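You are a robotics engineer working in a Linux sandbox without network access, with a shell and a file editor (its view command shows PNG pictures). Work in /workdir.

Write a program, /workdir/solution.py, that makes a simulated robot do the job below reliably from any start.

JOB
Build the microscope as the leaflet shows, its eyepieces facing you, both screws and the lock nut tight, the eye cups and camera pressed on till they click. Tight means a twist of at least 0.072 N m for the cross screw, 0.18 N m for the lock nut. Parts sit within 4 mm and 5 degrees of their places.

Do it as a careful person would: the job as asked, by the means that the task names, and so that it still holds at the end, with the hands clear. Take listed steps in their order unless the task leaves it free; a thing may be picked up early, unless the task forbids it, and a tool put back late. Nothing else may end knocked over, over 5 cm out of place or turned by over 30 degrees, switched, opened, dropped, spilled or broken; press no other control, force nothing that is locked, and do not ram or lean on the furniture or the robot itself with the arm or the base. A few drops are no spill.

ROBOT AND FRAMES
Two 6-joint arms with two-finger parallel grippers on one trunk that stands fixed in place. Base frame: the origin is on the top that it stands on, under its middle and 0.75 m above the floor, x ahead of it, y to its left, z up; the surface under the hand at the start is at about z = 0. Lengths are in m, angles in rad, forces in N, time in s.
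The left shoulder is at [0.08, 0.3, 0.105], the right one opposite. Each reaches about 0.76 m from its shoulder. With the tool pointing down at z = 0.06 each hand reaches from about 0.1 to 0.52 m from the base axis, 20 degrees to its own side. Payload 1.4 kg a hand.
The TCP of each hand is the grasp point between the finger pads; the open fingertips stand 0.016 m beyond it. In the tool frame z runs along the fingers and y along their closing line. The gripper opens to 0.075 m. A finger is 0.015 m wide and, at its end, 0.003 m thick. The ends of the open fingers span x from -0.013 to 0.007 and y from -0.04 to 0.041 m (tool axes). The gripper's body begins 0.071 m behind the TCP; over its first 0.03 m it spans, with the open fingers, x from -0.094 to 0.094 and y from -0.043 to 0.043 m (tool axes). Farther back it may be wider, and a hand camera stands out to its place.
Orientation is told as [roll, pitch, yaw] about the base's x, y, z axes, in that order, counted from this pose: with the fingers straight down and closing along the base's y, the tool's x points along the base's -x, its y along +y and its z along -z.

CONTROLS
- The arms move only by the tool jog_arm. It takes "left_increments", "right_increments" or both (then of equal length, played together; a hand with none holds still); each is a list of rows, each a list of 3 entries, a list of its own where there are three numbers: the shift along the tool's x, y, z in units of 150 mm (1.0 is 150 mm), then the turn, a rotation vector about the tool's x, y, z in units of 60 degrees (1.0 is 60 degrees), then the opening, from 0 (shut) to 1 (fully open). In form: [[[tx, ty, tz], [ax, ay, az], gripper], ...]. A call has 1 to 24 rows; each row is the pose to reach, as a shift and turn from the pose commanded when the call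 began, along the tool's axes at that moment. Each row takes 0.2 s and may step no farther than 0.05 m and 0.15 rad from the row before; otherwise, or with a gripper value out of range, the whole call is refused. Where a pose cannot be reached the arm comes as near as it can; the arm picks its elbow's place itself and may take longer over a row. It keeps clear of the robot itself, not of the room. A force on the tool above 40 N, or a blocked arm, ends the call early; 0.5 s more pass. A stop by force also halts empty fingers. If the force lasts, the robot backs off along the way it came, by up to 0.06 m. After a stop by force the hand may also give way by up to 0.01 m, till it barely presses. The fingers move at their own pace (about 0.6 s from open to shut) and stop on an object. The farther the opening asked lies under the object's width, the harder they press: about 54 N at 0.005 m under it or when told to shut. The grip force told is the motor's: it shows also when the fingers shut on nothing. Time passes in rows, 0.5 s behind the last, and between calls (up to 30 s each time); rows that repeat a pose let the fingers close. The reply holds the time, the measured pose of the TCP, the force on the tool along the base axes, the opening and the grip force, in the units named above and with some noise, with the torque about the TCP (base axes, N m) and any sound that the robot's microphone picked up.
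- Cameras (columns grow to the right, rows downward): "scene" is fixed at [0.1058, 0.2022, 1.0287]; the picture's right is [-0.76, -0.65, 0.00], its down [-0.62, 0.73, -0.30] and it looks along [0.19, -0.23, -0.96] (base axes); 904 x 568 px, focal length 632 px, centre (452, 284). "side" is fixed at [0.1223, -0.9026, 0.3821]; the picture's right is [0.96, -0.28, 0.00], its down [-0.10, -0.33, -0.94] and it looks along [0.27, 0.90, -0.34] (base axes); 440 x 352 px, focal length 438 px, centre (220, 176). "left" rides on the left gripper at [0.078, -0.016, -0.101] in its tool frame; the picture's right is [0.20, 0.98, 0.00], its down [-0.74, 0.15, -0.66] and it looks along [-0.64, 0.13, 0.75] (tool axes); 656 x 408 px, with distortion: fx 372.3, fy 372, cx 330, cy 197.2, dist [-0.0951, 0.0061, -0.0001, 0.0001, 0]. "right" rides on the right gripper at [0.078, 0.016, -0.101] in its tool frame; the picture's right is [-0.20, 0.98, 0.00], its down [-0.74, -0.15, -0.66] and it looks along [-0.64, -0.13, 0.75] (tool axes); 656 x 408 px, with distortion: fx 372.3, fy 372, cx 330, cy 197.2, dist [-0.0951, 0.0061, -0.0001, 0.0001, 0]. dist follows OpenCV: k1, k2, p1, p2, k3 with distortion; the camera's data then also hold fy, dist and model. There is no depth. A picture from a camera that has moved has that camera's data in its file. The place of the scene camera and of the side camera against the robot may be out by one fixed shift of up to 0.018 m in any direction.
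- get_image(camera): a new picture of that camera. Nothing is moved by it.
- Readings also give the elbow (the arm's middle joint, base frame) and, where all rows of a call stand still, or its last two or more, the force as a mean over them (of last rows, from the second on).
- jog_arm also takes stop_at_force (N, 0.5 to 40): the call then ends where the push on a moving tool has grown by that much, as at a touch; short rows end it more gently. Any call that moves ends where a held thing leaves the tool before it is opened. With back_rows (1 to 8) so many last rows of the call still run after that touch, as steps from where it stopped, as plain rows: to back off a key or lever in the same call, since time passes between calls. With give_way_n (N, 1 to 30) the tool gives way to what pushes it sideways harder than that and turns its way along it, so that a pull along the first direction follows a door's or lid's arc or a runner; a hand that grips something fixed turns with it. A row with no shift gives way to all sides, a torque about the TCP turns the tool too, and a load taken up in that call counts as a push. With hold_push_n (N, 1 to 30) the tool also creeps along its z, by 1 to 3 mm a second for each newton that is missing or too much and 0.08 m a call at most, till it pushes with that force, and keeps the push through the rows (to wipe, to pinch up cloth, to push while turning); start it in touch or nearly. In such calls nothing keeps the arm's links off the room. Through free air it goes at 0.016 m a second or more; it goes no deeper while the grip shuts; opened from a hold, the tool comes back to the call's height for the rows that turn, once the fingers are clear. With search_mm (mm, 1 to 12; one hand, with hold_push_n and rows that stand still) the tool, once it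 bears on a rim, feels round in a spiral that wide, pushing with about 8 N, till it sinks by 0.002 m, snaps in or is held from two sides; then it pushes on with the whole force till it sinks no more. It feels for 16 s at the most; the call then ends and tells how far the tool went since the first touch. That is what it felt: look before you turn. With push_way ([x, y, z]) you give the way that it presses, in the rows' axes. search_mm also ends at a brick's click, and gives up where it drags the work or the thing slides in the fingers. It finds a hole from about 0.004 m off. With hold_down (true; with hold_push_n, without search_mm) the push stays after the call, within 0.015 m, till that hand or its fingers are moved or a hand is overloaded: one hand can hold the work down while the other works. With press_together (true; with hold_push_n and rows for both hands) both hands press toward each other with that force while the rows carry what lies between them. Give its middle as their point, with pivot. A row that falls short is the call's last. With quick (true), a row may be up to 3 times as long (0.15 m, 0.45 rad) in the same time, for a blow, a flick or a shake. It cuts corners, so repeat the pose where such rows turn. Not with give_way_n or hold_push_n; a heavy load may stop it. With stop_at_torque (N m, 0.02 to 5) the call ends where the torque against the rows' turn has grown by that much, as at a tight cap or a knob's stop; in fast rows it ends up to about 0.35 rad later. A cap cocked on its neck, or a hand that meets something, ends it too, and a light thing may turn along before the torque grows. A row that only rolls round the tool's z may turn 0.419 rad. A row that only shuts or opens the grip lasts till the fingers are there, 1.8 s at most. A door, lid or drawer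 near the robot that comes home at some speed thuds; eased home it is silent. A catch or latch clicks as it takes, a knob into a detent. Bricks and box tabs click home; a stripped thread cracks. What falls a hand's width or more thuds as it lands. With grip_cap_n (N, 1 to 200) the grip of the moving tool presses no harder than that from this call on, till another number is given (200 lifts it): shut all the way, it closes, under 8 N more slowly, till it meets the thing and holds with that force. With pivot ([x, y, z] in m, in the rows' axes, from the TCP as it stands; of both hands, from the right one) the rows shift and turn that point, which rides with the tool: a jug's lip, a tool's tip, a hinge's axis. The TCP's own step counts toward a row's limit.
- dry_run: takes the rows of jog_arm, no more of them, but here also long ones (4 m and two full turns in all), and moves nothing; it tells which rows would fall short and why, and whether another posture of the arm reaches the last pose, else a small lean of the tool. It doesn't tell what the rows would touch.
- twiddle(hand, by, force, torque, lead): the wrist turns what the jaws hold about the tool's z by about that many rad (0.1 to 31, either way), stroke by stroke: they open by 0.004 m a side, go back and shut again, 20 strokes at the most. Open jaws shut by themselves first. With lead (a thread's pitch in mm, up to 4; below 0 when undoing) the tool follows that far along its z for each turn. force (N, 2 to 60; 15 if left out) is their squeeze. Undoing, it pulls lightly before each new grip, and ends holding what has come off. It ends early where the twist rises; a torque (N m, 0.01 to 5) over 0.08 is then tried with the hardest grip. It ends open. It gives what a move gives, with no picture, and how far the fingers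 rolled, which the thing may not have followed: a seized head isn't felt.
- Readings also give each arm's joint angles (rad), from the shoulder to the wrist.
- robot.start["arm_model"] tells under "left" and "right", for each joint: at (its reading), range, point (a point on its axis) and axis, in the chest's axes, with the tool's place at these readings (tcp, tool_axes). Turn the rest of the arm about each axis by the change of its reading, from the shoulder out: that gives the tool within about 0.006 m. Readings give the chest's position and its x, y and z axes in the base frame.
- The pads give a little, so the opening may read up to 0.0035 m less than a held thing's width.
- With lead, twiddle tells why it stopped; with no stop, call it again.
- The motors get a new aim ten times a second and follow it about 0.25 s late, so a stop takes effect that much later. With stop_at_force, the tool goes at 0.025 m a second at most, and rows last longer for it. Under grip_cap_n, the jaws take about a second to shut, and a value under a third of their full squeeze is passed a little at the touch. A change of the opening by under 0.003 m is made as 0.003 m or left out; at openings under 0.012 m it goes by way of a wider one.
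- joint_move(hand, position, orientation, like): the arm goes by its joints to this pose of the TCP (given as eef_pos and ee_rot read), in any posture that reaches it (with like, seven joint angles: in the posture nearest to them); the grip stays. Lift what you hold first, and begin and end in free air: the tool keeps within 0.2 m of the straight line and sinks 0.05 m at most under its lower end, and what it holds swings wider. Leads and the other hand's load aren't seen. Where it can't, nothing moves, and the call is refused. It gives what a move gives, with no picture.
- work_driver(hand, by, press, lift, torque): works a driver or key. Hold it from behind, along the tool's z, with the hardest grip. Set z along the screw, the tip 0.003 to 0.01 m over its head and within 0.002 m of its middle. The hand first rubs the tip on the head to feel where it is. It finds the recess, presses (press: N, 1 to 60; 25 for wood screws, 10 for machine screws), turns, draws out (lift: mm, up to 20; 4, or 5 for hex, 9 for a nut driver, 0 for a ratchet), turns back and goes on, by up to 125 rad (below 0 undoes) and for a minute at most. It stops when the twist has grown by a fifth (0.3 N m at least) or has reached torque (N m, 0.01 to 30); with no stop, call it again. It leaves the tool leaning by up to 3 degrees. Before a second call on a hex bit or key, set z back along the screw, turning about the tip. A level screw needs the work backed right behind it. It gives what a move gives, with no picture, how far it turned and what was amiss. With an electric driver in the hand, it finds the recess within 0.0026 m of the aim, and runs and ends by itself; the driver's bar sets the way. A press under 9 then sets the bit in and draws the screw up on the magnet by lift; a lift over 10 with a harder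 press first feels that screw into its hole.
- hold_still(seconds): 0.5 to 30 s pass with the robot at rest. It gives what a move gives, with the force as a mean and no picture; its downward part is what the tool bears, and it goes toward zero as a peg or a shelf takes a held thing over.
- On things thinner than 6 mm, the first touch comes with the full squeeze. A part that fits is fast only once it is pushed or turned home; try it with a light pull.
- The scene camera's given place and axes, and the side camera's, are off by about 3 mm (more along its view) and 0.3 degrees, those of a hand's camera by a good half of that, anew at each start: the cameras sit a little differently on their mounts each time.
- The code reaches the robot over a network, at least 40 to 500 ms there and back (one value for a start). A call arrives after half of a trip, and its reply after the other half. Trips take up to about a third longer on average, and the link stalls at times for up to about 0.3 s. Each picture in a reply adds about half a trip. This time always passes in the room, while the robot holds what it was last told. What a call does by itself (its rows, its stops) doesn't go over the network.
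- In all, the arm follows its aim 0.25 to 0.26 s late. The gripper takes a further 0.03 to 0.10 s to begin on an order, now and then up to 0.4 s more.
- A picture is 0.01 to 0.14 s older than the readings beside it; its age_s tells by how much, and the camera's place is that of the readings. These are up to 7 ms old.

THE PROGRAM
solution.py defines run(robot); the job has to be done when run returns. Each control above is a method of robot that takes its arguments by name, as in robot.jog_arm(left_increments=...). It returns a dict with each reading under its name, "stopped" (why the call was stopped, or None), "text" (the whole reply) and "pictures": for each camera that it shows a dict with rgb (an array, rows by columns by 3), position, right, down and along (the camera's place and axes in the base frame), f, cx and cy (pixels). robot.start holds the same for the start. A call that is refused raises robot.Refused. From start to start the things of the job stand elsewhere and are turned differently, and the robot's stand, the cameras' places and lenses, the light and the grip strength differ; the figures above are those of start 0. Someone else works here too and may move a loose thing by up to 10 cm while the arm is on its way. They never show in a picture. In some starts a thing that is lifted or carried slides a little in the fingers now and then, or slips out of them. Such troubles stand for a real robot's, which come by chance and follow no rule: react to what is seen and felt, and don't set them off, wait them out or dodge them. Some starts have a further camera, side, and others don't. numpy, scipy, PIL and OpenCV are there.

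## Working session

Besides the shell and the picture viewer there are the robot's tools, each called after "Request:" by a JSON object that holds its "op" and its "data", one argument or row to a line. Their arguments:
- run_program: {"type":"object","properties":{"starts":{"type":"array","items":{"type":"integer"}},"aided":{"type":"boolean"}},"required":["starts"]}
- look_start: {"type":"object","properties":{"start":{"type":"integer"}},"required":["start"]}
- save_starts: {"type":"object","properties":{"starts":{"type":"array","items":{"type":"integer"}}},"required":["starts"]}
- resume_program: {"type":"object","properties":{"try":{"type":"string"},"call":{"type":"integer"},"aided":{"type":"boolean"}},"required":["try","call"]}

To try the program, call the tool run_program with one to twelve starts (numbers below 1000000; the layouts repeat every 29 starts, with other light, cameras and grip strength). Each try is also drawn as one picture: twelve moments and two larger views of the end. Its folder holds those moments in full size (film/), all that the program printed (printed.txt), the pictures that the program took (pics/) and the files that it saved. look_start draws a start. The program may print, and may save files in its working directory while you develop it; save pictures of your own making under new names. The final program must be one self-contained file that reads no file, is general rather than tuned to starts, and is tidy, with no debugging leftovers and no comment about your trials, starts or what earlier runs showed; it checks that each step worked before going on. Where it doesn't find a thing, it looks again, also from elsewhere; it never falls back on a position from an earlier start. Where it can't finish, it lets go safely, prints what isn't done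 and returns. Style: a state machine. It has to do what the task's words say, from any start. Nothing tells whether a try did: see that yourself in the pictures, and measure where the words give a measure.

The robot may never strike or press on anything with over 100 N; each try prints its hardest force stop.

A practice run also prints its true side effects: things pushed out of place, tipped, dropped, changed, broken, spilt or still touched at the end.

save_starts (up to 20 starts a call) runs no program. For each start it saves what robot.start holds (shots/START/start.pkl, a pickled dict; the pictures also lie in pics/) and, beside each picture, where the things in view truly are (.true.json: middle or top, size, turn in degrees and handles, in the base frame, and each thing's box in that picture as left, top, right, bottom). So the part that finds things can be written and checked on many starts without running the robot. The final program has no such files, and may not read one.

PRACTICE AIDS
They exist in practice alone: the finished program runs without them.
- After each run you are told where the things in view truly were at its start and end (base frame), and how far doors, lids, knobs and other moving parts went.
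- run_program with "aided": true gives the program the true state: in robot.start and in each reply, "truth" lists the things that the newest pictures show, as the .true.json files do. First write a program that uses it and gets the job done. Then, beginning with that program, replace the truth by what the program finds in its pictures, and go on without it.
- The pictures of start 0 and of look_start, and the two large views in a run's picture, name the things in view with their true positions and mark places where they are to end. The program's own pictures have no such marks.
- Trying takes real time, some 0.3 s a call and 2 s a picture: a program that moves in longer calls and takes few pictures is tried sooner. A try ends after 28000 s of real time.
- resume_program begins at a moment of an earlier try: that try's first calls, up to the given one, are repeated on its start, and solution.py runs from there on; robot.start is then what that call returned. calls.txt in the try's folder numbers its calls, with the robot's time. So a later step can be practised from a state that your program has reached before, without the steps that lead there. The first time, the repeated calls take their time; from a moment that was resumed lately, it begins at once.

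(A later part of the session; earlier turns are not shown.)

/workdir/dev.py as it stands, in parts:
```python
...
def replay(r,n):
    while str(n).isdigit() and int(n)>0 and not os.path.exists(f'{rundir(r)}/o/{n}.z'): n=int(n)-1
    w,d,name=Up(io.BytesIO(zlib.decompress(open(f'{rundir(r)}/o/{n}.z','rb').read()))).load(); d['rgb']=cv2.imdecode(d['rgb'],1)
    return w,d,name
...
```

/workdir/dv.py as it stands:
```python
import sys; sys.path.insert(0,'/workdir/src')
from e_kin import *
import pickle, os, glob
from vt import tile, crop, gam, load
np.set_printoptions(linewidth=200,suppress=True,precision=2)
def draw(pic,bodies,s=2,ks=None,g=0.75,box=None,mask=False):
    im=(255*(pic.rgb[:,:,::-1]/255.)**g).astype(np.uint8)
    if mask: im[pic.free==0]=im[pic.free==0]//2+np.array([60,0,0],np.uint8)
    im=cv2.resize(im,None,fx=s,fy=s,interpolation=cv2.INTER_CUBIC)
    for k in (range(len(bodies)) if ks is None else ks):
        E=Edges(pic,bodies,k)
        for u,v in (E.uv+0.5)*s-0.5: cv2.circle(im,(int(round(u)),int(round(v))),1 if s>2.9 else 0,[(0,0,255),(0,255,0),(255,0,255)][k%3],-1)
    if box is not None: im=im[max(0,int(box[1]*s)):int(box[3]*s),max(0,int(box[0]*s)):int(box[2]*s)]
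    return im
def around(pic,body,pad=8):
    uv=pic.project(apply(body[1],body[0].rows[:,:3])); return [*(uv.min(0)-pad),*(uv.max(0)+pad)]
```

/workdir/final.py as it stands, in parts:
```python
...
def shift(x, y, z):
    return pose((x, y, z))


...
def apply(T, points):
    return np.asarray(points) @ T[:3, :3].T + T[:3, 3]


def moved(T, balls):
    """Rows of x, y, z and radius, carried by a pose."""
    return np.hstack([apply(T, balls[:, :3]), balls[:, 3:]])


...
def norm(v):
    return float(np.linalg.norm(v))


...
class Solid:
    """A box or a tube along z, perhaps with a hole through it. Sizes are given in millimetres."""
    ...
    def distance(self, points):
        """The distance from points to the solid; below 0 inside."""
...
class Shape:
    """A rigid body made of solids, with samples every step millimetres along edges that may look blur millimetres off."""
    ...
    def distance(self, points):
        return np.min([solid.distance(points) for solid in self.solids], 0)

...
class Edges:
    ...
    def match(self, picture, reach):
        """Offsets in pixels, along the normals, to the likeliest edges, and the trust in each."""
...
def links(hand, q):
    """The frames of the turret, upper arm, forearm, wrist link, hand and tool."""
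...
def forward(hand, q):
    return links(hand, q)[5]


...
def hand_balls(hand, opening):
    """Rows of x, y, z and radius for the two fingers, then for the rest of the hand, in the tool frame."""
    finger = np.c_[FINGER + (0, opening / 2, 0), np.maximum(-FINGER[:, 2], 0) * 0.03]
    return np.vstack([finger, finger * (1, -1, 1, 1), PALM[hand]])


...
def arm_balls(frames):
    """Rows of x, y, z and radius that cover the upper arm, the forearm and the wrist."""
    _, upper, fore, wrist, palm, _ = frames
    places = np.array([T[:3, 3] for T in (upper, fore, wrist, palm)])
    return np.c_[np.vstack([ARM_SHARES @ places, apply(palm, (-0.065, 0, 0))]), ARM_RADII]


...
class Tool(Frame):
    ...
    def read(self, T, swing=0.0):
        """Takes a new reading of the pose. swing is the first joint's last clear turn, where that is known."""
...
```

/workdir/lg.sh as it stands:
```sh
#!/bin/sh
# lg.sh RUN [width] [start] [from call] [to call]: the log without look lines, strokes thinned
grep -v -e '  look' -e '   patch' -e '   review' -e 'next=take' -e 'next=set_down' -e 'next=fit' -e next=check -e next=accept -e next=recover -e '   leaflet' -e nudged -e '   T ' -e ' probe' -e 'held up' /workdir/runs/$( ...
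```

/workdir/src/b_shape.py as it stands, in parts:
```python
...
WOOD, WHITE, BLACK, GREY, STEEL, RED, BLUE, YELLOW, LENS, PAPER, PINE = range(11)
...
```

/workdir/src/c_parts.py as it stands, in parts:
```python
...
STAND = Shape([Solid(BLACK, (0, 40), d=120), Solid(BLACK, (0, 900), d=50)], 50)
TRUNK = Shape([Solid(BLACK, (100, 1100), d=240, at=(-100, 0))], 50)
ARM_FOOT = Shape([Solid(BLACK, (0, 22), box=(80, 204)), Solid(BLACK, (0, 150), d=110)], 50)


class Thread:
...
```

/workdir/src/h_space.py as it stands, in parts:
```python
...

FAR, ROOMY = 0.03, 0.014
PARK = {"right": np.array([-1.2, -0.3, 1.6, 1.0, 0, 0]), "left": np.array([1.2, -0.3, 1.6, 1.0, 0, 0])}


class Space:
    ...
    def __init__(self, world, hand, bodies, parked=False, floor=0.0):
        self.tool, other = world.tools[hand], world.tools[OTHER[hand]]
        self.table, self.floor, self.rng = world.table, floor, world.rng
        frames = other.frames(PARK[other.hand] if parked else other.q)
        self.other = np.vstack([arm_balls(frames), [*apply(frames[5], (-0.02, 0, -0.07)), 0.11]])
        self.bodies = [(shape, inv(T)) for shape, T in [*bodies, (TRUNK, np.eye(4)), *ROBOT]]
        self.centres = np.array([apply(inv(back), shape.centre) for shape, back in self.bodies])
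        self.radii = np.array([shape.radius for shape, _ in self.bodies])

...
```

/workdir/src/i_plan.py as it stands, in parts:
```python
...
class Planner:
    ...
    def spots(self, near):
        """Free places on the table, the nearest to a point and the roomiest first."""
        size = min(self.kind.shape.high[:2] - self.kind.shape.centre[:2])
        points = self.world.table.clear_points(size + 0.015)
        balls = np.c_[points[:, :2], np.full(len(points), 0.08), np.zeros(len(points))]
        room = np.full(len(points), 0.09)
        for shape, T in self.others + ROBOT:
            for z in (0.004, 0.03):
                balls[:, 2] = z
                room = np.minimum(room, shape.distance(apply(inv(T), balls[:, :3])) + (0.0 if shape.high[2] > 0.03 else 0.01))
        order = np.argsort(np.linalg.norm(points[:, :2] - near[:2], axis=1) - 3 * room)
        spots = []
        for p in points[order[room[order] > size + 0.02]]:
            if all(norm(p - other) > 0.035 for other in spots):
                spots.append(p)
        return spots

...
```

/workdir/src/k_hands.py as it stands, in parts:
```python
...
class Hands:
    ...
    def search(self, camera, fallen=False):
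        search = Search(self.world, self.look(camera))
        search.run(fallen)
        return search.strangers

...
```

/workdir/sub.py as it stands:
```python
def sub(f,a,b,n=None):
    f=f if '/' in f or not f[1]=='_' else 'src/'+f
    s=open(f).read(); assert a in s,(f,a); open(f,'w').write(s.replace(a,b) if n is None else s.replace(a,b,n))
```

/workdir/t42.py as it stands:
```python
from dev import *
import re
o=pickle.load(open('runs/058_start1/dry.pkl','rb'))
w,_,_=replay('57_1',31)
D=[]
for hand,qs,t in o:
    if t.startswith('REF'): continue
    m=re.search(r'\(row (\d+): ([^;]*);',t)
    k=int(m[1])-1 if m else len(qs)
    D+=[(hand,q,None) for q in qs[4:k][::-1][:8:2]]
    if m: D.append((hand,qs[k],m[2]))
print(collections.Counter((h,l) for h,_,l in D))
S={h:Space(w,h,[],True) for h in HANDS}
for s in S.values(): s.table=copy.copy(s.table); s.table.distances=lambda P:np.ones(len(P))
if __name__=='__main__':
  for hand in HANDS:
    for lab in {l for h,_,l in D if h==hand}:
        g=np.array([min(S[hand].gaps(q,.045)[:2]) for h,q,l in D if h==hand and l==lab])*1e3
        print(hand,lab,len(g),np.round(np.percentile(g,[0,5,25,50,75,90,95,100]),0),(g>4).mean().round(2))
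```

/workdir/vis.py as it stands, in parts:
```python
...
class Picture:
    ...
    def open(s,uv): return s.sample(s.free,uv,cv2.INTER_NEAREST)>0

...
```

```bash
cd /workdir; cat > t43.py <<'E'
from t42 import *
rows=[]
BOX=Shape([Solid(BLACK, (0, 22), box=(80, 204))],50); CYL=Shape([Solid(BLACK, (0, 150), d=110)],50)
for h,q,l in D:
    if h!='right' or (l and 'body' not in l): continue
    F=links(h,q); T=F[5]
    b=moved(T,hand_balls(h,.045)); n=len(PALM[h]); P=b[:,:3]
    def dist(shape,X,sl): return (shape.distance(apply(inv(X),P[sl]))-b[sl,3]).min()*1e3
    X=ROBOT[1][1]; arm=arm_balls(F)
    parts={'fing':slice(0,-n),'rail':slice(-n,-9),'motor':slice(-9,-6),'cam':slice(-6,None)}
    f={'b'+k:dist(BOX,X,s) for k,s in parts.items()}
    f.update({'c'+k:dist(CYL,X,s) for k,s in parts.items()})
    f.update({'u'+k:(np.linalg.norm(P[s,None]-arm[:5,:3],axis=2)-b[s,3:]-arm[:5,3]).min()*1e3 for k,s in parts.items()})
    f['trunk']=dist(TRUNK,np.eye(4),slice(None)); f['stand']=dist(STAND,np.eye(4),slice(None)); f['other']=dist(ARM_FOOT,ROBOT[2][1],slice(None))
    rows.append((bool(l),f,q))
K=list(rows[0][1]); X=np.array([[r[1][k] for k in K] for r in rows]); y=np.array([r[0] for r in rows])
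for j,k in enumerate(K): print(k,np.round(np.sort(X[~y,j])[[0,2,5,10,20]]))
th=np.array([np.sort(X[~y,j])[3] for j in range(len(K))]); hit=(X<th+4).any(1)
print(hit[y].mean(),hit[~y].mean())
for r in np.flatnonzero(y&~hit)[:20]: print(np.round(rows[r][2],2),np.round(X[r]).astype(int))
E
python3 t43.py | tail -37
```

```text
Counter({('right', None): 1772, ('left', None): 600, ('right', "the arm would meet the robot's body"): 169, ('left', "the arm would meet the robot's body"): 17, ('left', 'the arm would meet the other arm'): 10, ('right', 'the arm would meet the other arm'): 5, ('right', 'joint 6 at its end (1 is at the shoulder)'): 4, ('left', 'joint 4 at its end (1 is at the shoulder)'): 2, ('right', 'joint 4, 6 at its end (1 is at the shoulder)'): 1, ('left', 'joint 6 at its end (1 is at the shoulder)'): 1})
bfing [-9. -9. -1.  2. 10.]
brail [-7. 13. 27. 38. 49.]
bmotor [13. 36. 59. 70. 79.]
bcam [29. 38. 45. 53. 65.]
cfing [-15.  -6.  -2.   3.   7.]
crail [-5. -0.  3.  8. 12.]
cmotor [26. 32. 35. 37. 42.]
ccam [-9. -7. -6. -4. -2.]
ufing [ 3. 13. 15. 18. 20.]
urail [ 6. 12. 15. 17. 19.]
umotor [35. 42. 42. 45. 48.]
ucam [-22. -21. -18. -17. -15.]
trunk [-48. -45. -37. -33. -21.]
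stand [-30. -23. -21.  -7.   1.]
other [ 3. 31. 37. 49. 65.]
0.48520710059171596 0.046275395033860044
[ 0.59 -0.49  2.42  1.19 -0.08 -0.47] [ 56 107 139 131  28  30  61   3  37  35  65 -10 187 191 374]
[ 1.54 -0.02  2.04  1.09  0.   -1.65] [145 159 190 212 162 157 176 196 144 138 155 176  -7  -9 205]
[-1.35 -0.56  2.37  1.32  0.    0.95] [ 51 126 139 170  11  12  54  70  19  19  57  71 284 326 560]
[-1.64 -0.35  2.45  1.13  0.25  0.81] [ 17  78 102 141  36  35  69  75  44  37  67  72 306 342 590]
[-0.98 -0.02  2.52  1.07  0.29  0.55] [ 14  22  53 113  14  20  63  47  45  36  61  36 278 280 511]
[ 1.55 -0.42  2.45  1.09  0.   -1.1 ] [ 20  87 111 126  45  42  71  63  55  46  73  64  37  57 283]
[-0.21 -0.17  2.44  1.11 -0.16 -0.45] [ 38  90 124 113  34  42  79   3  49  45  72  -7 275 293 507]
[-1.65 -0.01  2.38  1.06  0.28  0.53] [  8  60  90 120  57  63 103  67  66  62  91  52 327 359 608]
[ 0.25 -0.66  2.37  1.27  0.08 -0.5 ] [ 73 134 166 141  19  22  58  13  31  32  64 -13 214 237 424]
[ 1.53 -0.51  2.39  1.3  -0.17 -0.53] [ 43 111 128 155  11  13  53  26  17  19  55   6  66 109 318]
[ 1.62  0.36  2.27  0.92 -0.67 -0.58] [ 59  64 106 105 112 113 150  95 117 109 132  64   7   8 199]
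[-0.22 -0.65  2.41  1.26  0.14 -0.98] [ 67 122 156 128  11  10  50  28  24  22  57  33 257 277 473]
[-0.24 -0.68  2.36  1.34  0.    0.96] [ 78 137 166 166   5  10  52  69  17  17  56  71 180 207 426]
[ 1.8  -0.11  2.11  1.45 -0.72 -1.09] [128 134 176 230 103 100 126 154  89  85 108 118  -8  31 268]
[ 1.61 -0.51  2.43  1.26 -0.13 -0.83] [ 35 102 120 150  14  14  51  37  22  19  55  33  61  86 309]
[ 1.47  0.4   1.89  1.33 -0.22 -0.23] [ 76 132 166 145 128 157 195 107 121 125 151  46  39   2 186]
[-1.41 -0.62  2.44  1.28  0.    1.77] [ 43 111 125 164  21  16  41 100  33  26  49 108 276 329 581]
[-0.92 -0.25  2.42  1.04 -0.07 -0.44] [ 20  80 105 105  57  60  91   2  67  61  85  -3 270 321 570]
[-1.4  -0.25  2.4   1.12  0.13  0.38] [  9  81 104 127  48  53  85  27  55  52  78  19 288 327 553]
[-1.19  0.48  2.24  1.24  0.21  0.13] [ -2  33  57  90  20  71 108  55  69  70  95  12 309 315 554]
```

```bash
cd /workdir; cat > t44.py <<'E'
from t42 import *
from scipy.optimize import differential_evolution
PTS=[];y=[]
for h,q,l in D:
    if h!='right' or (l and 'body' not in l): continue
    F=links(h,q); T=F[5]; b=moved(T,hand_balls(h,.045)); P=b[:,:3]
    if min((TRUNK.distance(P)-b[:,3]).min(),(STAND.distance(P)-b[:,3]).min())<.015: continue
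    b[:,:2]-=ROOT[h][:2]
    if (np.linalg.norm(b[:,:2],axis=1)-b[:,3]).min()>.16: continue
    PTS.append(b); y.append(bool(l))
B=np.array(PTS)*1e3; y=np.array(y); n=len(PALM['right']); print(B.shape,y.sum())
def box(P,hx,hy,z):
    d=np.stack([abs(P[...,0])-hx,abs(P[...,1])-hy,P[...,2]-z],-1); return np.linalg.norm(np.maximum(d,0),axis=-1)+np.minimum(d.max(-1),0)
def cyl(P,r,z):
    d=np.stack([np.hypot(P[...,0],P[...,1])-r,P[...,2]-z],-1); return np.linalg.norm(np.maximum(d,0),axis=-1)+np.minimum(d.max(-1),0)
def gap(x):
    d=np.minimum(np.minimum(box(B,*x[:3]),cyl(B,*x[3:5])),box(B,*x[5:8]))-B[...,3]
    d[:,-6:]+=x[8]; return d.min(1)
def loss(x):
    g=gap(x); return (1/(1+np.exp(-g[y]/2))).sum()*2+(1/(1+np.exp(g[~y]/2))).sum()
r=differential_evolution(loss,[(30,90),(80,140),(10,80),(40,100),(60,220),(30,90),(30,110),(30,200),(-10,30)],maxiter=25,popsize=8,seed=1,polish=False)
g=gap(r.x); print(np.round(r.x),(g[y]<0).mean(),(g[y]<4).mean(),(g[~y]<0).mean(),(g[~y]<4).mean(),np.round(np.sort(g[y])[-12:]))
E
time python3 t44.py | tail -3
```

```text
Counter({('right', None): 1772, ('left', None): 600, ('right', "the arm would meet the robot's body"): 169, ('left', "the arm would meet the robot's body"): 17, ('left', 'the arm would meet the other arm'): 10, ('right', 'the arm would meet the other arm'): 5, ('right', 'joint 6 at its end (1 is at the shoulder)'): 4, ('left', 'joint 4 at its end (1 is at the shoulder)'): 2, ('right', 'joint 4, 6 at its end (1 is at the shoulder)'): 1, ('left', 'joint 6 at its end (1 is at the shoulder)'): 1})
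(1594, 427, 4) 145
[ 47. 100.  59.  73. 124.  32.  44. 175.   6.] 0.7517241379310344 0.8827586206896552 0.06418219461697723 0.11939268461007592 [ 9.  9.  9.  9.  9. 11. 11. 14. 15. 21. 22. 45.]
real	4m56.882s
user	4m23.925s
sys	0m12.745s
```

```bash
cd /workdir; python3 - <<'E'
from sub import sub
sub('c_parts.py','''Solid(BLACK, (0, 150), d=110)], 50)
''','''Solid(BLACK, (0, 150), d=110)], 50)
FOOT_ZONE = Shape([Solid(BLACK, (0, 58), box=(96, 204)), Solid(BLACK, (0, 126), d=148), Solid(BLACK, (0, 160), d=110)], 50)
''')
sub('h_space.py','''FAR, ROOMY = 0.03, 0.014
''','''FAR, ROOMY = 0.03, 0.014
OUT_OF_BOUNDS = [(TRUNK, np.eye(4)), (STAND, np.eye(4))] + [(FOOT_ZONE, shift(x, y, 0)) for x, y, _ in ROOT.values()]
''')
sub('h_space.py','''[*bodies, (TRUNK, np.eye(4)), *ROBOT]]''','''[*bodies, *OUT_OF_BOUNDS]]''')
sub('i_plan.py','''        for shape, T in self.others + ROBOT:
            for z''','''        for shape, T in self.others + OUT_OF_BOUNDS:
            for z''')
E
./lg.sh 57 190 3 85 150; echo; ./lg.sh 57 190 23 45 100
```

```text
86 hover [-1.8 2.7 4.0|0.6 1.1 -0.5] [0.4 0.3 0.3|0.5 0.6 1.9] [-2.7 0 1.8]
87    ! the right tool went since the first touch: [-0.0025, -0.0032, -0.001]
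88 seen [2.6 1.7 -0.4|2.8 -1.5 1.0] [3.1 -0.3 5.9]
95 hover [-3.2 -11.4 3.2|-2.6 1.8 -0.9] [0.4 0.3 0.3|0.5 0.6 2.2] [-4.7 -0.9 2.2]
96    ! the right tool went since the first touch: [0.0091, -0.0051, -0.0011]
97 seen [-0.6 -2.4 -0.8|-2.4 1.8 -0.8] [4.3 3.5 11.9]
99 home [4.7 -3.1 3.2|-1.0 -1.1 0.7] [3.7 4.7 13.7]
103 result 0.9417 124.1 [3.5 -4.3 1.7|-2.3 -2.0 -0.0] [0.2 0.2 0.4|0.9 0.9 0.1]
106 result 0.8979 91.06 [3.5 -4.3 1.7|-2.6 -2.0 -0.0] [0.2 0.2 0.2|0.3 0.3 0.1]
108 result 0.9281 136.2 [3.2 -4.1 3.1|-0.9 -0.4 -0.0] [0.2 0.2 0.3|0.4 0.4 0.1]
108 TROUBLE the stage disc is not home
108 == stage disc next=plan t=244 cpu=21
108 errand stage disc stage disc True r c0.5 l0 w60 h-157 z20 r c1.1 l0 w60 h-97 z20 b0.5 [0.361 -0.411]
117 grip stage disc 0.0585 [0.0 -0.4 0.7|-0.3 -0.1 0.3]
120 load stage disc 0.9338 [-0.6 0.6 0.3|2.8 1.8 -0.0]
126 hover [0.0 0.0 5.7|0.1 0.1 -0.5] [0.3 0.4 0.3|0.3 0.3 0.5] [2.2 -1.4 -0.2]
128 seen [0.5 -0.0 -1.3|0.1 0.9 -0.3] [5.8 -1.3 5]
130 home [0.7 -0.0 1.8|0.3 0.6 -0.2] [-2.6 0.3 3.1]
134 result 0.7681 138.7 [-0.5 -1.8 2.0|0.2 2.0 -0.0] [0.2 0.3 0.4|0.5 0.5 0.1]
136 result 0.6467 130.3 [-0.5 -1.8 1.7|0.0 1.9 0.0] [0.2 0.2 0.3|0.4 0.3 0.1]
136 == left clip next=plan t=274 cpu=24
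136 errand left clip stage clip True r c0.5 l10 w12 h132^ z20 r c1.3 l10 w12 h63^ z20 b0.7 [0.385 -0.365]
144 grip stage clip 0.0105 [0.2 0.4 0.5|-0.2 0.1 0.1]
148 load stage clip 0.6687 [-0.6 0.0 -0.8|0.1 -0.6 0.1]

50 hover [0.1 -1.2 6.3|-0.2 0.0 0.1] [0.5 0.4 0.3|0.3 0.3 0.5] [-3.4 -2 -0.2]
52 seen [1.7 -2.3 -0.7|-0.2 -0.5 0.1] [1.2 0 3]
53    ! the right tool went since the first touch: [0.0003, 0.0002, -0.0001]
54 seen [1.9 -1.0 -1.3|2.4 -2.5 0.5] [3.7 3.5 7.8]
56 home [2.2 -0.9 0.6|0.6 -0.7 0.1] [5.2 3.8 8.6]
60 result 0.4352 140.5 [0.0 0.0 0.0|0.0 0.0 0.0] [1.5 1.5 1.5|2.0 2.0 0.1]
62   sought stage disc 0.2612 0.848 [0.3 10.8 2.3|5.2 0.6 -0.0]
62 result 0.8487 115.1 [0.2 10.8 2.4|5.2 0.6 -0.0] [0.4 0.2 0.3|0.3 0.3 0.1]
64 result 0.8631 132.2 [-0.5 10.8 2.5|5.7 0.8 0.0] [0.3 0.3 0.3|0.4 0.4 0.2]
64 TROUBLE the stage disc is not home
64 == stage disc next=plan t=163 cpu=18
64 errand stage disc stage disc True r c0.7 l10 w60 h52 z20 r c1.1 l10 w60 h27 z20 b0.5 [0.426 -0.0773]
74 grip stage disc 0.0585 [-0.3 -0.3 0.4|0.2 0.4 -0.1]
77 load stage disc 0.9323 [0.3 0.1 -0.7|0.5 -0.9 -0.1]
83 hover [-0.1 -0.1 5.5|-0.2 0.1 -0.2] [0.3 0.4 0.3|0.2 0.3 0.5] [2.7 2.4 0.7]
85 seen [0.7 -0.8 -1.2|-0.5 -0.0 -0.4] [5.3 3.1 4.6]
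87 home [0.5 -0.9 1.9|-0.3 -0.1 -0.1] [3.2 2.6 3.4]
91 result 0.7608 140.5 [-0.9 0.6 0.6|-1.0 -0.9 0.0] [0.2 0.3 0.4|0.5 0.5 0.1]
93 result 0.8268 115.9 [-1.0 0.4 0.2|-1.0 -0.6 -0.0] [0.2 0.2 0.2|0.3 0.3 0.1]
93 == left clip next=plan t=205 cpu=20
93 errand left clip stage clip True r c0.7 l0 w12 h63 z20 r c1.3 l0 w12 h159 z20 b0.8 [0.4 -0.122]
```

```bash
cd /workdir; ls runs/057_start3; cat fixes.py | head -60; grep -E "^(13[0-9]|14[0-9]) " runs/057_start3/log.txt | grep -v look | cut -c1-200; ./lg.sh 57 190 3 50 86
```

```text
calls.txt
ck
film
film.png
log.txt
o
pics
printed.txt
solution.py
from dev import *
def old(x,rob):
    H,built,st=x; J=Job.__new__(Job); J.hands,J.world,J.built,J.troubles,J.errands=H,H.world,built,0,0
    built['column'].reset(H.world.base,STEPS[3].seat.copy(),loosely(COLUMN.shape,.1*MM,.05))
    J.errand=Errand.__new__(Errand); J.errand.thing=st; J.state=J.turn
    st.reset(H.world.base,STEPS[4].seat@mm(0,0,5),loosely(SCREW.shape,.2*MM,.05))
    return J
def again(J,rob):
    J.state,J.troubles,J.errands,J.robot=J.plan,0,0,rob; J.__dict__.setdefault('tries',collections.Counter()); J.__dict__.setdefault('undone',[])
def head1(J,rob):
    again(J,rob); w=J.world
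    h=next(t for t in w.things if t.kind is HEAD); h.local=h.local@mm(0,-6.5,0)
    J.built['zoom barrel'].local=STEPS[11].seat.copy()
def truthlog(rob):
    l0=Hands.look
    def look(H,*a,**k):
        v=l0(H,*a,**k); s=[f"{t['name']} {t['centre']} {t['yaw']} {t['tilt']}" for t in rob.truth or [] if any(x in t['name'] for x in('cup','camera','head')) and t['centre'][2]>0.2]
        if s: note('   T',s)
        return v
    Hands.look=look
def head2(J,rob):
    head1(J,rob); truthlog(rob)
def cam1(J,rob):
    again(J,rob); truthlog(rob); J.tries.clear(); J.state=J.press
130 home [0.7 -0.0 1.8|0.3 0.6 -0.2] [-2.6 0.3 3.1]
133 == checkpoint stage disc next=check t=271 cpu=23
134 result 0.7681 138.7 [-0.5 -1.8 2.0|0.2 2.0 -0.0] [0.2 0.3 0.4|0.5 0.5 0.1]
136 result 0.6467 130.3 [-0.5 -1.8 1.7|0.0 1.9 0.0] [0.2 0.2 0.3|0.4 0.3 0.1]
136 == checkpoint stage disc next=accept t=274 cpu=24
136 == checkpoint left clip next=plan t=274 cpu=24
136 errand left clip stage clip True r c0.5 l10 w12 h132^ z20 r c1.3 l10 w12 h63^ z20 b0.7 [0.385 -0.365]
136 == checkpoint left clip next=take t=274 cpu=26
138   nudged camera 0.0609 0.754 [2.1 -1.7 -0.0|-0.0 -0.0 3.0]
144 grip stage clip 0.0105 [0.2 0.4 0.5|-0.2 0.1 0.1]
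145 == checkpoint left clip next=fit t=286 cpu=26
148 load stage clip 0.6687 [-0.6 0.0 -0.8|0.1 -0.6 0.1]
52 hover [-0.1 -0.0 5.8|-0.1 0.2 0.1] [0.4 0.2 0.3|0.4 0.4 0.5] [0.1 0 -0.5]
54 seen [0.5 -0.7 0.0|-0.2 -0.5 0.6] [0 1 5.8]
55    ! the right tool went since the first touch: [-0.0015, 0.0019, 0.0006]
56 seen [0.2 -2.2 1.0|0.9 -4.2 1.4] [-2.5 -4 5.1]
66 hover [-1.7 2.1 5.5|0.4 0.8 0.2] [0.4 0.3 0.3|0.5 0.6 1.3] [-2.8 0.2 -0.7]
67    ! the right tool went since the first touch: [0.0, -0.0024, -0.001]
68 seen [-0.1 4.6 -0.5|2.8 -1.5 0.5] [-2.9 -1.1 7.7]
75 hover [-3.6 -4.4 2.8|-1.3 1.6 0.4] [0.3 0.3 0.3|0.5 0.6 1.6] [4.1 0.6 3.6]
76    ! the right tool went since the first touch: [-0.0023, 0.0031, 0.0005]
77 seen [-5.7 -8.0 0.2|0.2 -0.0 2.2] [3.7 1 8.2]
86 hover [-1.8 2.7 4.0|0.6 1.1 -0.5] [0.4 0.3 0.3|0.5 0.6 1.9] [-2.7 0 1.8]
```

```bash
cd /workdir; awk '$1>=44 && $1<=88' runs/057_start3/log.txt | cut -c1-170; sed -n 55,77p runs/057_start3/calls.txt | tr '\n' ';'; cat src/f_belief.py | sed -n 95,184p
```

```text
46   look base:257/0.83 clip:102/0.90 disc:76/0.89
46 load stage disc 0.8863 [-0.1 -0.0 -0.7|0.2 0.2 0.1]
48   look base:226/0.81 clip:111/0.87 disc:76/0.85
52 hover [-0.1 -0.0 5.8|-0.1 0.2 0.1] [0.4 0.2 0.3|0.4 0.4 0.5] [0.1 0 -0.5]
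53 probe [2.0 -0.3 -0.6|-0.1 -0.5 0.2] [0 1 5.8]
54   look base:213/0.74 clip:112/0.85 disc:76/0.81
54 seen [0.5 -0.7 0.0|-0.2 -0.5 0.6] [0 1 5.8]
55    ! the right tool went since the first touch: [-0.0015, 0.0019, 0.0006]
56   look base:234/0.76 clip:113/0.86 disc:76/0.91
56 seen [0.2 -2.2 1.0|0.9 -4.2 1.4] [-2.5 -4 5.1]
58   look base:231/0.77 clip:113/0.86 disc:76/0.91
60   look base:222/0.76 clip:104/0.79 disc:77/0.95
65    held up [-1.11 -0.131 -0.521]
66 hover [-1.7 2.1 5.5|0.4 0.8 0.2] [0.4 0.3 0.3|0.5 0.6 1.3] [-2.8 0.2 -0.7]
67    ! the right tool went since the first touch: [0.0, -0.0024, -0.001]
68   look base:221/0.77 clip:86/0.86 disc:78/0.83
68 seen [-0.1 4.6 -0.5|2.8 -1.5 0.5] [-2.9 -1.1 7.7]
70   look base:217/0.78 clip:104/0.80 disc:81/0.88
72   look base:212/0.77 clip:110/0.84 disc:87/0.95
74    held up [3.92 -3.76 2.15]
75 hover [-3.6 -4.4 2.8|-1.3 1.6 0.4] [0.3 0.3 0.3|0.5 0.6 1.6] [4.1 0.6 3.6]
76    ! the right tool went since the first touch: [-0.0023, 0.0031, 0.0005]
77   look base:238/0.77 clip:114/0.81 disc:88/0.93
77 seen [-5.7 -8.0 0.2|0.2 -0.0 2.2] [3.7 1 8.2]
79   look base:240/0.77 clip:114/0.85 disc:89/0.93
81   look base:229/0.74 clip:110/0.85 disc:90/0.92
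85    held up [-1.99 0.351 0.342]
86 hover [-1.8 2.7 4.0|0.6 1.1 -0.5] [0.4 0.3 0.3|0.5 0.6 1.9] [-2.7 0 1.8]
87    ! the right tool went since the first touch: [-0.0025, -0.0032, -0.001]
88   look base:233/0.77 clip:106/0.81 disc:90/0.84
88 seen [2.6 1.7 -0.4|2.8 -1.5 1.0] [3.1 -0.3 5.9]
55 134.7 s jog_arm;56 134.8 s get_image;57 136.0 s jog_arm;58 136.2 s get_image;59 137.5 s jog_arm;60 137.6 s get_image;61 138.7 s jog_arm;62 139.5 s jog_arm;63 140.3 s jog_arm;64 141.3 s jog_arm;65 142.1 s jog_arm;66 143.0 s jog_arm;67 160.2 s jog_arm;68 160.4 s get_image;69 161.6 s jog_arm;70 161.8 s get_image;71 163.1 s jog_arm;72 163.2 s get_image;73 164.3 s jog_arm;74 165.2 s jog_arm;75 166.0 s jog_arm;76 183.1 s jog_arm;77 183.2 s get_image;
    PLAY = 0.12 * DEG

    def __init__(self, belief, hand, q):
        self.hand, self.q, self.width, self.load, self.slack = hand, q, 75 * MM, 0.0, 0.0
        self.root = Frame(belief, None, pose(ROOT[hand]), spread(4 * MM, 0.7))
        self.offsets = Numbers(belief, np.zeros(6), np.array([0.7, 0.7, 0.7, 2, 2, 2.5]) * DEG)
        self.give = Numbers(belief, np.array([0, 0.03, 0.02, 0.4, 0.55, 0.6]) * DEG,
                            np.array([0.01, 0.04, 0.06, 0.25, 0.3, 0.3]) * DEG)
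        super().__init__(belief, None, np.eye(4), self.wobble())
        self.camera = Frame(belief, self, MOUNT[hand], spread(1.5 * MM, 0.25))

    def wobble(self, degrees=(0.05, 0.04, 0.04, 0.08, 0.09, 0.08), metres=0.2 * MM):
        J = joint_motions(self.hand, self.q) * degrees * DEG
        return J @ J.T + spread(metres, 0.0)

    def torques(self, q):
        """What the weights turn the joints with."""
        torques = np.zeros(6)
        _, upper, fore, wrist, palm, tool = links(self.hand, q)
        masses = ((1.47, upper, (0, 0, 0.13), 2), (0.98, fore, (0, 0, 0.13), 3), (0.47, wrist, (0, 0, 0.04), 4),
                  (0.4, palm, (0, 0, 0), 5), (0.7, tool, (-0.035, 0, -0.087), 6), (self.load, tool, (0, 0, 0), 6))
        places = np.array([T[:3, 3] for T in (upper, upper, fore, wrist, palm, palm)])
        axes = np.array([(0, 0, 1), upper[:3, 1], fore[:3, 1], wrist[:3, 1], -palm[:3, 0], palm[:3, 2]])
        for mass, T, centre, n in masses:
            lever = apply(T, centre) - places[:n]
            torques[:n] += 9.81 * mass * (lever[:, 0] * axes[:n, 1] - lever[:, 1] * axes[:n, 0])
        return torques

    def sag(self, q):
        """How far the links lie off their motors, by weight and by the play in the gears."""
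        torques = self.torques(q)
        return self.give.x * torques + self.PLAY * np.tanh(torques / 0.1) + (self.slack, 0, 0, 0, 0, 0)

    def true_joints(self, q):
        return q + self.offsets.x + self.sag(q)

    def at(self, q):
        return self.root.T @ pose(-ROOT[self.hand]) @ forward(self.hand, self.true_joints(q)) @ self.local

    def frames(self, q):
        """About where the links are at these readings."""
        place = self.root.local @ pose(-ROOT[self.hand])
        return [place @ T for T in links(self.hand, q + self.offsets.x + self.droop)]

    def balls(self, q, opening):
        frames = self.frames(q)
        return np.vstack([moved(frames[5], hand_balls(self.hand, opening)), arm_balls(frames)])

    def rough_joints(self, T):
        """About the readings at which the hand has this pose, or None."""
        q = inverse(self.hand, pose(ROOT[self.hand]) @ inv(self.root.local) @ T)
        return None if q is None else q - self.offsets.x - self.droop

    def joints_for(self, T):
        q = self.rough_joints(T @ inv(self.local))
        return None if q is None else q + self.droop - self.sag(q)

    def leading(self, q, point, force):
        """How far the command must lead the soft joints for a point of the tool to push with a force."""
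        force = forward(self.hand, q)[:3, :3].T @ force
        return joint_motions(self.hand, q).T @ np.r_[force, np.cross(point, force)] * (1 / STIFFNESS + self.give.x)

    @property
    def droop(self):
        return self.give.x * (0, 4, 4, 0.5, 0, 0) + self.PLAY * np.array([0, 1, 1, 1, 0, 0])

    @property
    def T(self):
        return self.at(self.q)

    def sensitivity(self):
        J = adjoint(inv(self.T) @ self.root.T) @ self.root.sensitivity()
        J[:, self.offsets.slot] = joint_motions(self.hand, self.true_joints(self.q))
        J[:, self.give.slot] = J[:, self.offsets.slot] * self.torques(self.q)
        J[:, self.slot] = np.eye(6)
        return J

    def read(self, T, swing=0.0):
        """Takes a new reading of the pose. swing is the first joint's last clear turn, where that is known."""
        q = inverse(self.hand, T)
        if q is None:
            return
        swing = swing or q[0] - self.q[0]
        kept, P = math.exp(-norm(q - self.q) / 0.5), self.belief.P
        self.q, self.local = q, nudge(kept * twist(self.local))
        slack, self.slack = self.slack, float(np.clip(self.slack - swing, -self.PLAY, self.PLAY))
        P[self.slot] *= kept
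        P[:, self.slot] *= kept
        self.loosen((1 - kept ** 2) * self.wobble() + self.wobble(np.eye(6)[0] * 0.2 * abs(slack - self.slack) / DEG, 0))
```

```bash
cd /workdir; cat > t45.py <<'E'
from dev import *
def told(r,n):
    w,d,name=replay(r,n); return forward(name,w.tools[name].q)
import re,glob
for f in sorted(glob.glob('runs/057_start*/log.txt')):
    r='57_'+f.split('start')[1].split('/')[0]; L=open(f).read().split('\n')
    for i,l in enumerate(L):
        if 'since the first touch' in l:
            n=int(l.split()[0]); o=sorted(int(x[:-2]) for x in os.listdir(f[:-7]+'o') if x[0].isdigit())
            if n+1 in o and n+3 in o:
                a,b=told(r,n+1),told(r,n+3); s=[x for x in L[i:i+8] if ' seen ' in x or ' home ' in x or 'slid' in x]
                print(r,n,np.round((b-a)[:3,3]*1e3,1),' ; '.join(x[:52] for x in s))
E
python3 t45.py
```

```text
57_1 753 [  0.3   0.3 -30.5] 754 seen [-0.1 0.3 -14.2|1.7 0.2 -0.5] [-1.1 -0.1 0. ; 756 slid [0.1 0.4 40.9|-0.9 0.8 -0.6] [0.4 -1.3 1.5] ; 758 slid [-0.3 -0.1 10.7|-1.0 0.8 -0.5] [1.3 -0.6 0.
57_1 801 [ 0.   0.3 -0.3] 802 seen [-0.2 -0.3 -68.2|0.4 0.9 0.1] [-0.8 0.7 1.6 ; 804 home [-0.1 -0.4 -0.7|0.5 0.8 -0.1] [1.6 -1.4 5.4
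57_1 885 [-0.  -0.  -0.3] 886 seen [-0.4 -1.3 -47.6|0.5 0.0 -0.0] [-1.5 -0.1 4 ; 888 home [-0.4 -1.4 0.0|0.5 -0.0 -0.0] [-2.3 -1 9.3]
57_2 616 [  0.6   0.1 -28.6] 617 seen [0.3 1.6 -12.0|2.9 1.3 -0.2] [-1.1 0 0.3] ; 619 slid [0.0 1.2 47.1|-0.1 1.0 -0.3] [-4.8 2 7.1] ; 621 slid [0.1 0.1 18.1|-0.1 1.1 -0.1] [0.2 0.3 1.9]
57_2 777 [ -0.5  -0.7 -12.9] 778 seen [0.3 -1.1 -10.9|1.9 -0.8 -0.2] [0.4 -0.1 -0 ; 780 slid [0.7 0.9 34.1|5.5 -0.2 -0.2] [-16.5 -1.6 27
57_2 788 [ 0.1 -0.3 -0.4] 789 seen [-0.1 -2.5 -47.5|0.2 0.3 -0.1] [-0.6 1.5 0. ; 791 home [-0.2 -2.6 0.0|0.2 0.4 -0.1] [-1.1 1.4 6.3]
57_2 1654 [ 4.6 -0.5 -1. ] 1655 seen [-4.3 0.0 -8.0|4.7 2.0 1.7] [-2.8 -3.6 10. ; 1657 home [0.5 2.2 -2.5|0.1 0.6 -2.0] [-3.7 -2.6 9.3
57_23 53 [ 0.6  0.2 -1. ] 54 seen [1.9 -1.0 -1.3|2.4 -2.5 0.5] [3.7 3.5 7.8] ; 56 home [2.2 -0.9 0.6|0.6 -0.7 0.1] [5.2 3.8 8.6]
57_23 231 [ 2.4 -0.3  1.1] 232 seen [-0.7 3.5 -2.0|5.3 -0.0 -0.5] [-3.2 3 7.2] ; 234 home [-0.3 1.4 1.6|-0.5 -0.0 0.0] [-1.8 5.3 8.8]
57_23 878 [  0.6   0.  -14.6] 879 seen [0.2 2.2 -13.7|1.8 1.2 0.1] [-1.3 -1.4 -2] ; 881 slid [0.4 4.4 67.8|2.3 1.5 -0.1] [-15.5 -3.6 20. ; 883 slid [0.0 0.7 29.6|-0.8 1.0 0.1] [-2 0.3 4.5]
57_23 996 [ 0.1 -0.4 -5. ] 997 seen [-0.2 -0.7 -23.6|0.5 0.9 -0.7] [1 0.6 0.6] ; 999 slid [-0.4 -2.1 22.3|1.4 1.3 -1.0] [-5.1 -0.7 18
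57_23 1212 [-3.3 -3.2 -0.9] 1213 seen [1.8 9.4 -0.6|3.6 3.8 0.9] [1.3 2.7 4.9]
57_23 1226 [-3.7  0.8 -2.6] 1227 seen [-1.8 0.6 -1.7|4.4 -0.6 -1.7] [0.2 -4.5 3.
57_23 1235 [  4.9   3.7 -10.7] 1236 seen [1.0 -7.2 -3.1|0.6 2.4 0.9] [0.9 1.3 4.5] ; 1238 home [-0.6 -0.9 -0.3|0.3 0.7 -0.1] [1.8 1.1 4.2
57_23 1436 [ 3.4 -4.7  1.5] 1437 seen [10.6 -2.0 -1.1|1.2 2.1 -5.2] [-5.1 -1.7 8
57_23 1448 [  1.6   6.6 -11.5] 1449 seen [-5.3 -0.2 -9.9|-0.4 -1.0 -0.7] [1.9 -0.3  ; 1451 home [1.2 2.8 -1.7|0.7 0.1 0.3] [2.2 0.3 3.7]
57_3 55 [0.7 0.7 0.6] 56 seen [0.2 -2.2 1.0|0.9 -4.2 1.4] [-2.5 -4 5.1]
57_3 67 [-1.1  1.2  1.1] 68 seen [-0.1 4.6 -0.5|2.8 -1.5 0.5] [-2.9 -1.1 7.7]
57_3 76 [-0.7  0.7  0.3] 77 seen [-5.7 -8.0 0.2|0.2 -0.0 2.2] [3.7 1 8.2]
57_3 87 [0.6 1.6 0.5] 88 seen [2.6 1.7 -0.4|2.8 -1.5 1.0] [3.1 -0.3 5.9]
57_3 96 [-2.2 -3.6  0.5] 97 seen [-0.6 -2.4 -0.8|-2.4 1.8 -0.8] [4.3 3.5 11.9 ; 99 home [4.7 -3.1 3.2|-1.0 -1.1 0.7] [3.7 4.7 13.7]
57_4 677 [-0.3  0.2 -4.6] 678 seen [0.5 0.6 -83.4|0.5 0.3 0.3] [1 1.2 1] ; 680 home [0.4 0.8 0.0|0.8 0.5 0.3] [0.9 1.8 4.8]
57_4 1046 [-13.   -6.5  12.3] 1047 seen [7.3 7.2 -41.6|1.6 -3.1 -2.6] [-1.4 0.8 1. ; 1049 home [-0.3 0.5 -3.4|0.1 0.2 -0.0] [1.2 -3.9 -4.
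```

```bash
cd /workdir; cat > t46.py <<'E'
import re,glob,sys,collections
S=collections.defaultdict(list)
for f in sorted(sum((glob.glob(f'runs/{int(r):03d}_start*/log.txt') for r in sys.argv[1].split(',')),[])):
    tag=f[6:8]+'_'+f.split('start')[1].split('/')[0]; cur=None
    for l in open(f):
        p=l.split()
        if len(p)<3: continue
        if p[1]=='load' and '[' in l and re.search(r' [\d.]+ \[',l):
            cur=[tag]; S[re.match(r'\d+ load ([a-z ]+) ',l)[1]].append(cur)
        elif cur is not None:
            v=re.findall(r'-?[\d.]+',l.split('[',1)[1]) if '[' in l else []
            if p[1]=='hover': cur.append('|')
            elif 'first touch' in l: cur.append('F')
            elif p[1] in('seen','home'): cur.append('%s%.1f/%.1f'%(p[1][0],(float(v[0])**2+float(v[1])**2)**.5,float(v[2])))
            elif p[1]=='TROUBLE': cur.append('!'+' '.join(p[-3:])); cur=None
            elif p[1]=='errand': cur=None
for k,v in S.items():
    if len(sys.argv)>2 and not any(a in k for a in sys.argv[2:]): continue
    print(k); print('   '+'  ;  '.join(' '.join(c) for c in v))
E
python3 t46.py 57
```

```text
stage disc
   57_1 | s1.1/-1.8 h1.3/0.5  ;  57_2 | s0.6/-2.9 h0.7/-0.1  ;  57_23 | s2.9/-0.7 F s2.1/-1.3 h2.4/0.6 !is not home  ;  57_23 | s1.1/-1.2 h1.0/1.9  ;  57_3 | s0.9/0.0 F s2.2/1.0 | F s4.6/-0.5 | F s9.8/0.2 | F s3.1/-0.4 | F s2.5/-0.8 h5.6/3.2 !is not home  ;  57_3 | s0.5/-1.3 h0.7/1.8  ;  57_4 | s1.3/-1.3 h1.1/1.5  ;  57_7 | s1.4/-1.9 h1.7/1.9
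stage clip
   57_1 | s0.3/-6.8 h0.2/0.6  ;  57_1 | s0.2/-6.3 h0.4/0.0  ;  57_2 | s0.2/-4.9 h0.1/0.1  ;  57_2 | s0.2/-6.5 h0.3/-0.1  ;  57_23 | s0.4/-6.4 h0.4/-0.2  ;  57_23 | s0.4/-5.3 h0.2/-0.5  ;  57_3 | s0.4/-6.9 h0.4/-0.2  ;  57_3 | s0.3/-5.1 h0.1/0.2  ;  57_4 | s0.1/-7.0 h0.3/-0.2  ;  57_4 | s0.1/-6.4 h0.2/-0.1  ;  57_7 | s0.5/-7.6 h0.5/-0.5  ;  57_7 | s0.7/-6.8 h0.8/-0.6
column
   57_1 | s0.3/-0.0 s0.3/-0.0 | s0.2/-1.7 h0.2/1.0  ;  57_2 | s0.1/-3.4 h0.1/-0.4  ;  57_23 | s0.5/-0.3 s0.6/-0.3 | s0.3/-0.3 s1.3/-0.2 | s1.3/0.8 F s3.6/-2.0 h1.4/1.6  ;  57_3 | s0.2/-2.7 h0.4/0.5  ;  57_4 | s0.5/-3.5 h0.5/-0.5
screw
   57_1 | s0.7/-5.8 h1.6/9.3  ;  57_1 | s0.6/-5.8 h1.2/8.1  ;  57_2 | s0.3/-6.6 h0.4/7.2  ;  57_2 | s1.4/-5.9 h1.6/9.0  ;  57_23 | s0.9/-6.6 h2.0/7.5  ;  57_23 | s0.8/-5.8 h0.3/8.6  ;  57_3 | s0.3/-5.6 h0.8/7.5  ;  57_3 | s0.4/-5.8 h0.7/8.2  ;  57_4 | s0.6/-6.7 h1.3/8.3  ;  57_4 | s0.8/-5.4 h1.3/9.7
long spacer
   57_1 | s1.9/-0.4 s2.1/-0.6 | s0.8/-5.7 h1.9/1.0  ;  57_2 | s0.8/-5.8 h0.6/0.1  ;  57_23 | s2.3/-3.1 h2.6/0.9  ;  57_3 | s1.7/-5.4 h2.5/0.3  ;  57_4 | s0.9/-5.9 h1.9/1.2 !the ring lamp
ring lamp
   57_1 | s1.6/-1.2 F s0.3/-14.2 h0.3/-1.0  ;  57_2 | s2.9/0.0 F s1.6/-12.0 h0.3/0.8  ;  57_23 | s1.6/-0.5 F s2.2/-13.7 h0.5/0.5  ;  57_3 | s0.7/-7.7 h0.5/-0.1  ;  57_4 | s1.0/-8.9 !is not home  ;  57_4 | s1.7/-0.8 F s0.8/-83.4 h0.9/0.0
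short spacer
   57_1 | s0.1/-0.9 F s0.4/-68.2 h0.4/-0.7  ;  57_2 | s1.1/-3.5 h0.2/-0.8  ;  57_23 | s0.4/-5.8 h1.2/-0.9  ;  57_3 | s0.4/-6.8 h0.4/-0.7  ;  57_4 | s0.4/-6.9 h0.2/0.8
focus arm
   57_1 | s0.8/-0.8 F s1.4/-47.6 h1.5/0.0  ;  57_2 | s1.1/-0.6 F s1.1/-10.9 | F s2.5/-47.5 h2.6/0.0  ;  57_23 | s1.5/-1.4 F s0.7/-23.6  ;  57_3 | s1.8/-5.8 h0.4/1.3  ;  57_4 | s2.9/-5.0 h2.2/1.1
lock nut
   57_1 | s0.8/-4.4 h0.7/6.2  ;  57_2 | s3.5/-2.2 h3.4/8.4  ;  57_23 | s2.4/-0.9 h0.9/8.1  ;  57_4 | s0.5/-3.4 h0.7/7.2
zoom barrel
   57_1 | s0.7/-8.4 h1.2/1.0 !in its place  ;  57_2 | s2.3/-1.2 s2.3/-1.2 | s0.8/-6.3 h0.9/3.0  ;  57_23 | s0.6/-5.8 h0.6/1.0  ;  57_4 | s1.0/-6.8 h0.3/0.4
binocular head
   57_1 | s0.8/-7.0 h0.8/-0.9  ;  57_2 !not go in  ;  57_2 | s0.8/-6.7 h0.6/-0.5  ;  57_23 | s3.5/-0.8 F s9.6/-0.6 | F s1.9/-1.7 | F s7.3/-3.1 h1.1/-0.3  ;  57_4 | s0.1/-6.6 h1.1/-1.6
eyepiece
   57_1 | s0.4/-6.9 h0.4/0.0  ;  57_1 | s0.4/-7.6 h0.4/0.3  ;  57_2 | s0.2/-5.2 h0.3/0.4 !in its place  ;  57_2 | s0.2/-6.5 h1.1/-1.1  ;  57_23 | s0.7/-6.5 h0.9/-1.0 !does not reach  ;  57_23 | s3.7/-0.8 F s10.8/-1.1 | F s5.3/-9.9 h3.0/-1.7 !in its place  ;  57_4 | s1.0/-2.6 h22.8/4.0 | F s10.3/-41.6 h0.6/-3.4 !in its place  ;  57_4 !in the fingers  ;  57_4 | s0.9/-5.5 h0.6/-0.9 !does not reach
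eye cup
   57_1 | s0.6/-6.2 h0.6/0.8  ;  57_1 | s1.4/-2.9 h1.3/1.3 !in its place  ;  57_2 | s0.9/-6.4 h0.4/0.8 !does not reach  ;  57_2 | s1.7/-2.5 s1.6/-1.2 | s0.1/-5.9 h0.2/2.0
camera tube
   57_1 !in the fingers  ;  57_1 | s0.3/-6.8 h0.2/0.3  ;  57_2 | s0.3/-6.6 h0.3/0.6
camera
   57_1 | s1.4/-6.5 h1.4/1.1 !in its place  ;  57_2 | s1.0/-0.9 F s4.3/-8.0 h2.3/-2.5
```

```bash
cd /workdir; ./lg.sh 57 170 3 850 900; echo; ./lg.sh 57 170 4 535 660
```

```text
851 slid [0.0 -0.4 12.5|-0.6 0.0 0.3] [3.4 -0.8 1]
853 home [-0.1 -0.4 1.3|-0.5 0.2 0.3] [0.2 -0.8 1.5]
857 result 0.6376 301.7 [0.1 0.1 0.1|0.4 -0.0 0.4] [0.4 0.5 0.4|0.3 0.3 0.5]
857 == lock nut next=plan t=1575 cpu=80
857 swing 116 116
857 errand lock nut lock nut True r c0.6 l27 w32 h-60 z19 r c1.7 l27 w32 h-14 z19 b1.3 [0.449 -0.408]
861 TROUBLE the lock nut is not in its place
863 == lock nut next=plan t=1588 cpu=82
863 swing 116 116
863 errand lock nut lock nut True r c0.6 l27 w32 h-60 z19 r c1.7 l27 w32 h-14 z19 b1.3 [0.449 -0.408]
867 TROUBLE the lock nut is not in its place
875 == lock nut next=plan t=1612 cpu=84
875 swing 116 116
875 errand lock nut lock nut True r c0.6 l27 w32 h-60 z19 r c1.7 l27 w32 h-14 z19 b1.3 [0.449 -0.408]
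879 TROUBLE the lock nut is not in its place
881 == lock nut next=plan t=1625 cpu=85
881 swing 116 116
881 errand lock nut lock nut True r c0.6 l27 w32 h-60 z19 r c1.7 l27 w32 h-14 z19 b1.3 [0.449 -0.408]
885 TROUBLE the lock nut is not in its place
887 == lock nut next=plan t=1637 cpu=87
887 errand lock nut lock nut True r c0.6 l27 w32 h-60 z19 r c1.7 l27 w32 h-14 z19 b1.3 [0.449 -0.408]
891 TROUBLE the lock nut is not in its place
893 == lock nut next=plan t=1650 cpu=88
893 errand lock nut lock nut True r c0.6 l27 w32 h-60 z19 r c1.7 l27 w32 h-14 z19 b1.3 [0.449 -0.408]
897 TROUBLE the lock nut is not in its place

536 == long spacer next=plan t=1189 cpu=78
536 errand long spacer long spacer True r c0.7 l45 w32 h120^ z65 r c1.5 l45 w32 h88^ z65 b0.8 [0.416 -0.1]
547 grip long spacer 0.0311 [0.3 0.3 0.5|-0.3 -0.1 0.1]
551 load long spacer 0.8273 [0.0 -0.1 -0.5|0.5 0.5 0.4]
556 hover [0.2 -0.1 160.6|0.4 -0.3 -0.1] [0.4 0.3 0.4|0.2 0.2 0.3] [-3.2 -0.1 -2.5]
558 seen [0.9 0.1 -5.9|0.5 -0.2 -0.2] [-0.3 -0.1 -2.7]
560 slid [1.2 -0.1 122.3|0.5 -0.4 -0.8] [4.5 -0.8 1.7]
562 slid [1.7 -0.6 94.9|0.9 -1.2 -0.0] [1.3 -0.3 2.5]
564 slid [1.5 -0.1 67.5|0.4 -1.5 0.4] [0.1 -1.1 1.9]
566 slid [1.5 0.2 37.2|0.1 -1.7 0.4] [-1.3 -0.1 1.2]
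568 slid [1.7 0.2 8.0|0.1 -1.8 0.4] [-0.1 -1.3 0.9]
570 home [1.9 0.2 1.2|0.2 -2.2 0.6] [0.2 -0.6 5.2]
574 result 0.7065 97.34 [-0.2 1.8 0.1|1.5 -0.2 -0.5] [0.3 0.4 0.7|0.4 0.3 0.5]
574 == ring lamp next=plan t=1244 cpu=83
574 TROUBLE there is no way to get at the ring lamp
601 == ring lamp next=plan t=1321 cpu=88
601 errand ring lamp ring lamp False r c0.5 l16 w36 h85 z22 r c0.6 l16 w36 h-30 z22 [0.208 0.115]
610 grip ring lamp 0.0356 [0.2 0.3 0.7|-0.1 -0.1 -0.1]
614 load ring lamp [-0.4 -0.0 -0.6|0.0 0.1 -0.0]
615 put ring lamp [-0.5 -0.5 0.2|0.2 0.1 0.1]
619 == ring lamp next=plan t=1352 cpu=90
619 errand ring lamp ring lamp True r c0.7 l45 w36 h150 z19 r c2.7 l45 w36 h-1 z19 b2.0 [0.417 -0.0997]
631 grip ring lamp 0.0355 [-0.8 -0.5 -0.2|-0.2 0.4 -0.1]
635 load ring lamp 0.8373 [1.1 0.0 0.5|0.2 -2.9 0.2]
639 hover [-0.1 -0.1 89.8|0.4 0.0 0.0] [0.4 0.8 0.9|0.2 0.2 0.3] [1.6 0.2 1.1]
641 seen [-0.1 -1.0 -8.9|0.3 -0.1 0.1] [1.2 1.6 0]
643 slid [0.0 0.0 49.2|0.5 -0.1 0.0] [2.1 1 0.4]
645 slid [0.0 -0.1 20.4|0.7 -0.0 -0.1] [1.6 1.4 1.7]
647 slid [0.2 0.6 19.4|1.9 -0.1 0.2] [-6.3 -1.6 14.8]
651 result 0.4315 220.4 [0.0 0.0 0.0|0.0 0.0 0.0] [3.5 1.5 2.6|2.0 2.0 3.0]
653   sought ring lamp 0.4074 0.8117 [0.3 0.9 10.3|1.0 -0.8 0.3]
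653 result 0.8125 475 [0.3 0.9 10.3|1.0 -0.8 0.2] [0.3 0.5 0.3|0.3 0.2 0.6]
655 result 0.8299 524.5 [-0.2 0.1 9.6|1.0 -0.7 0.3] [0.3 0.3 0.4|0.2 0.2 0.5]
655 TROUBLE the ring lamp is not home
655 == ring lamp next=plan t=1408 cpu=95
655 errand ring lamp ring lamp True r c0.6 l45 w36 h-2 z19 r c2.7 l45 w36 h-2 z19 b2.0 [0.417 -0.1]
```

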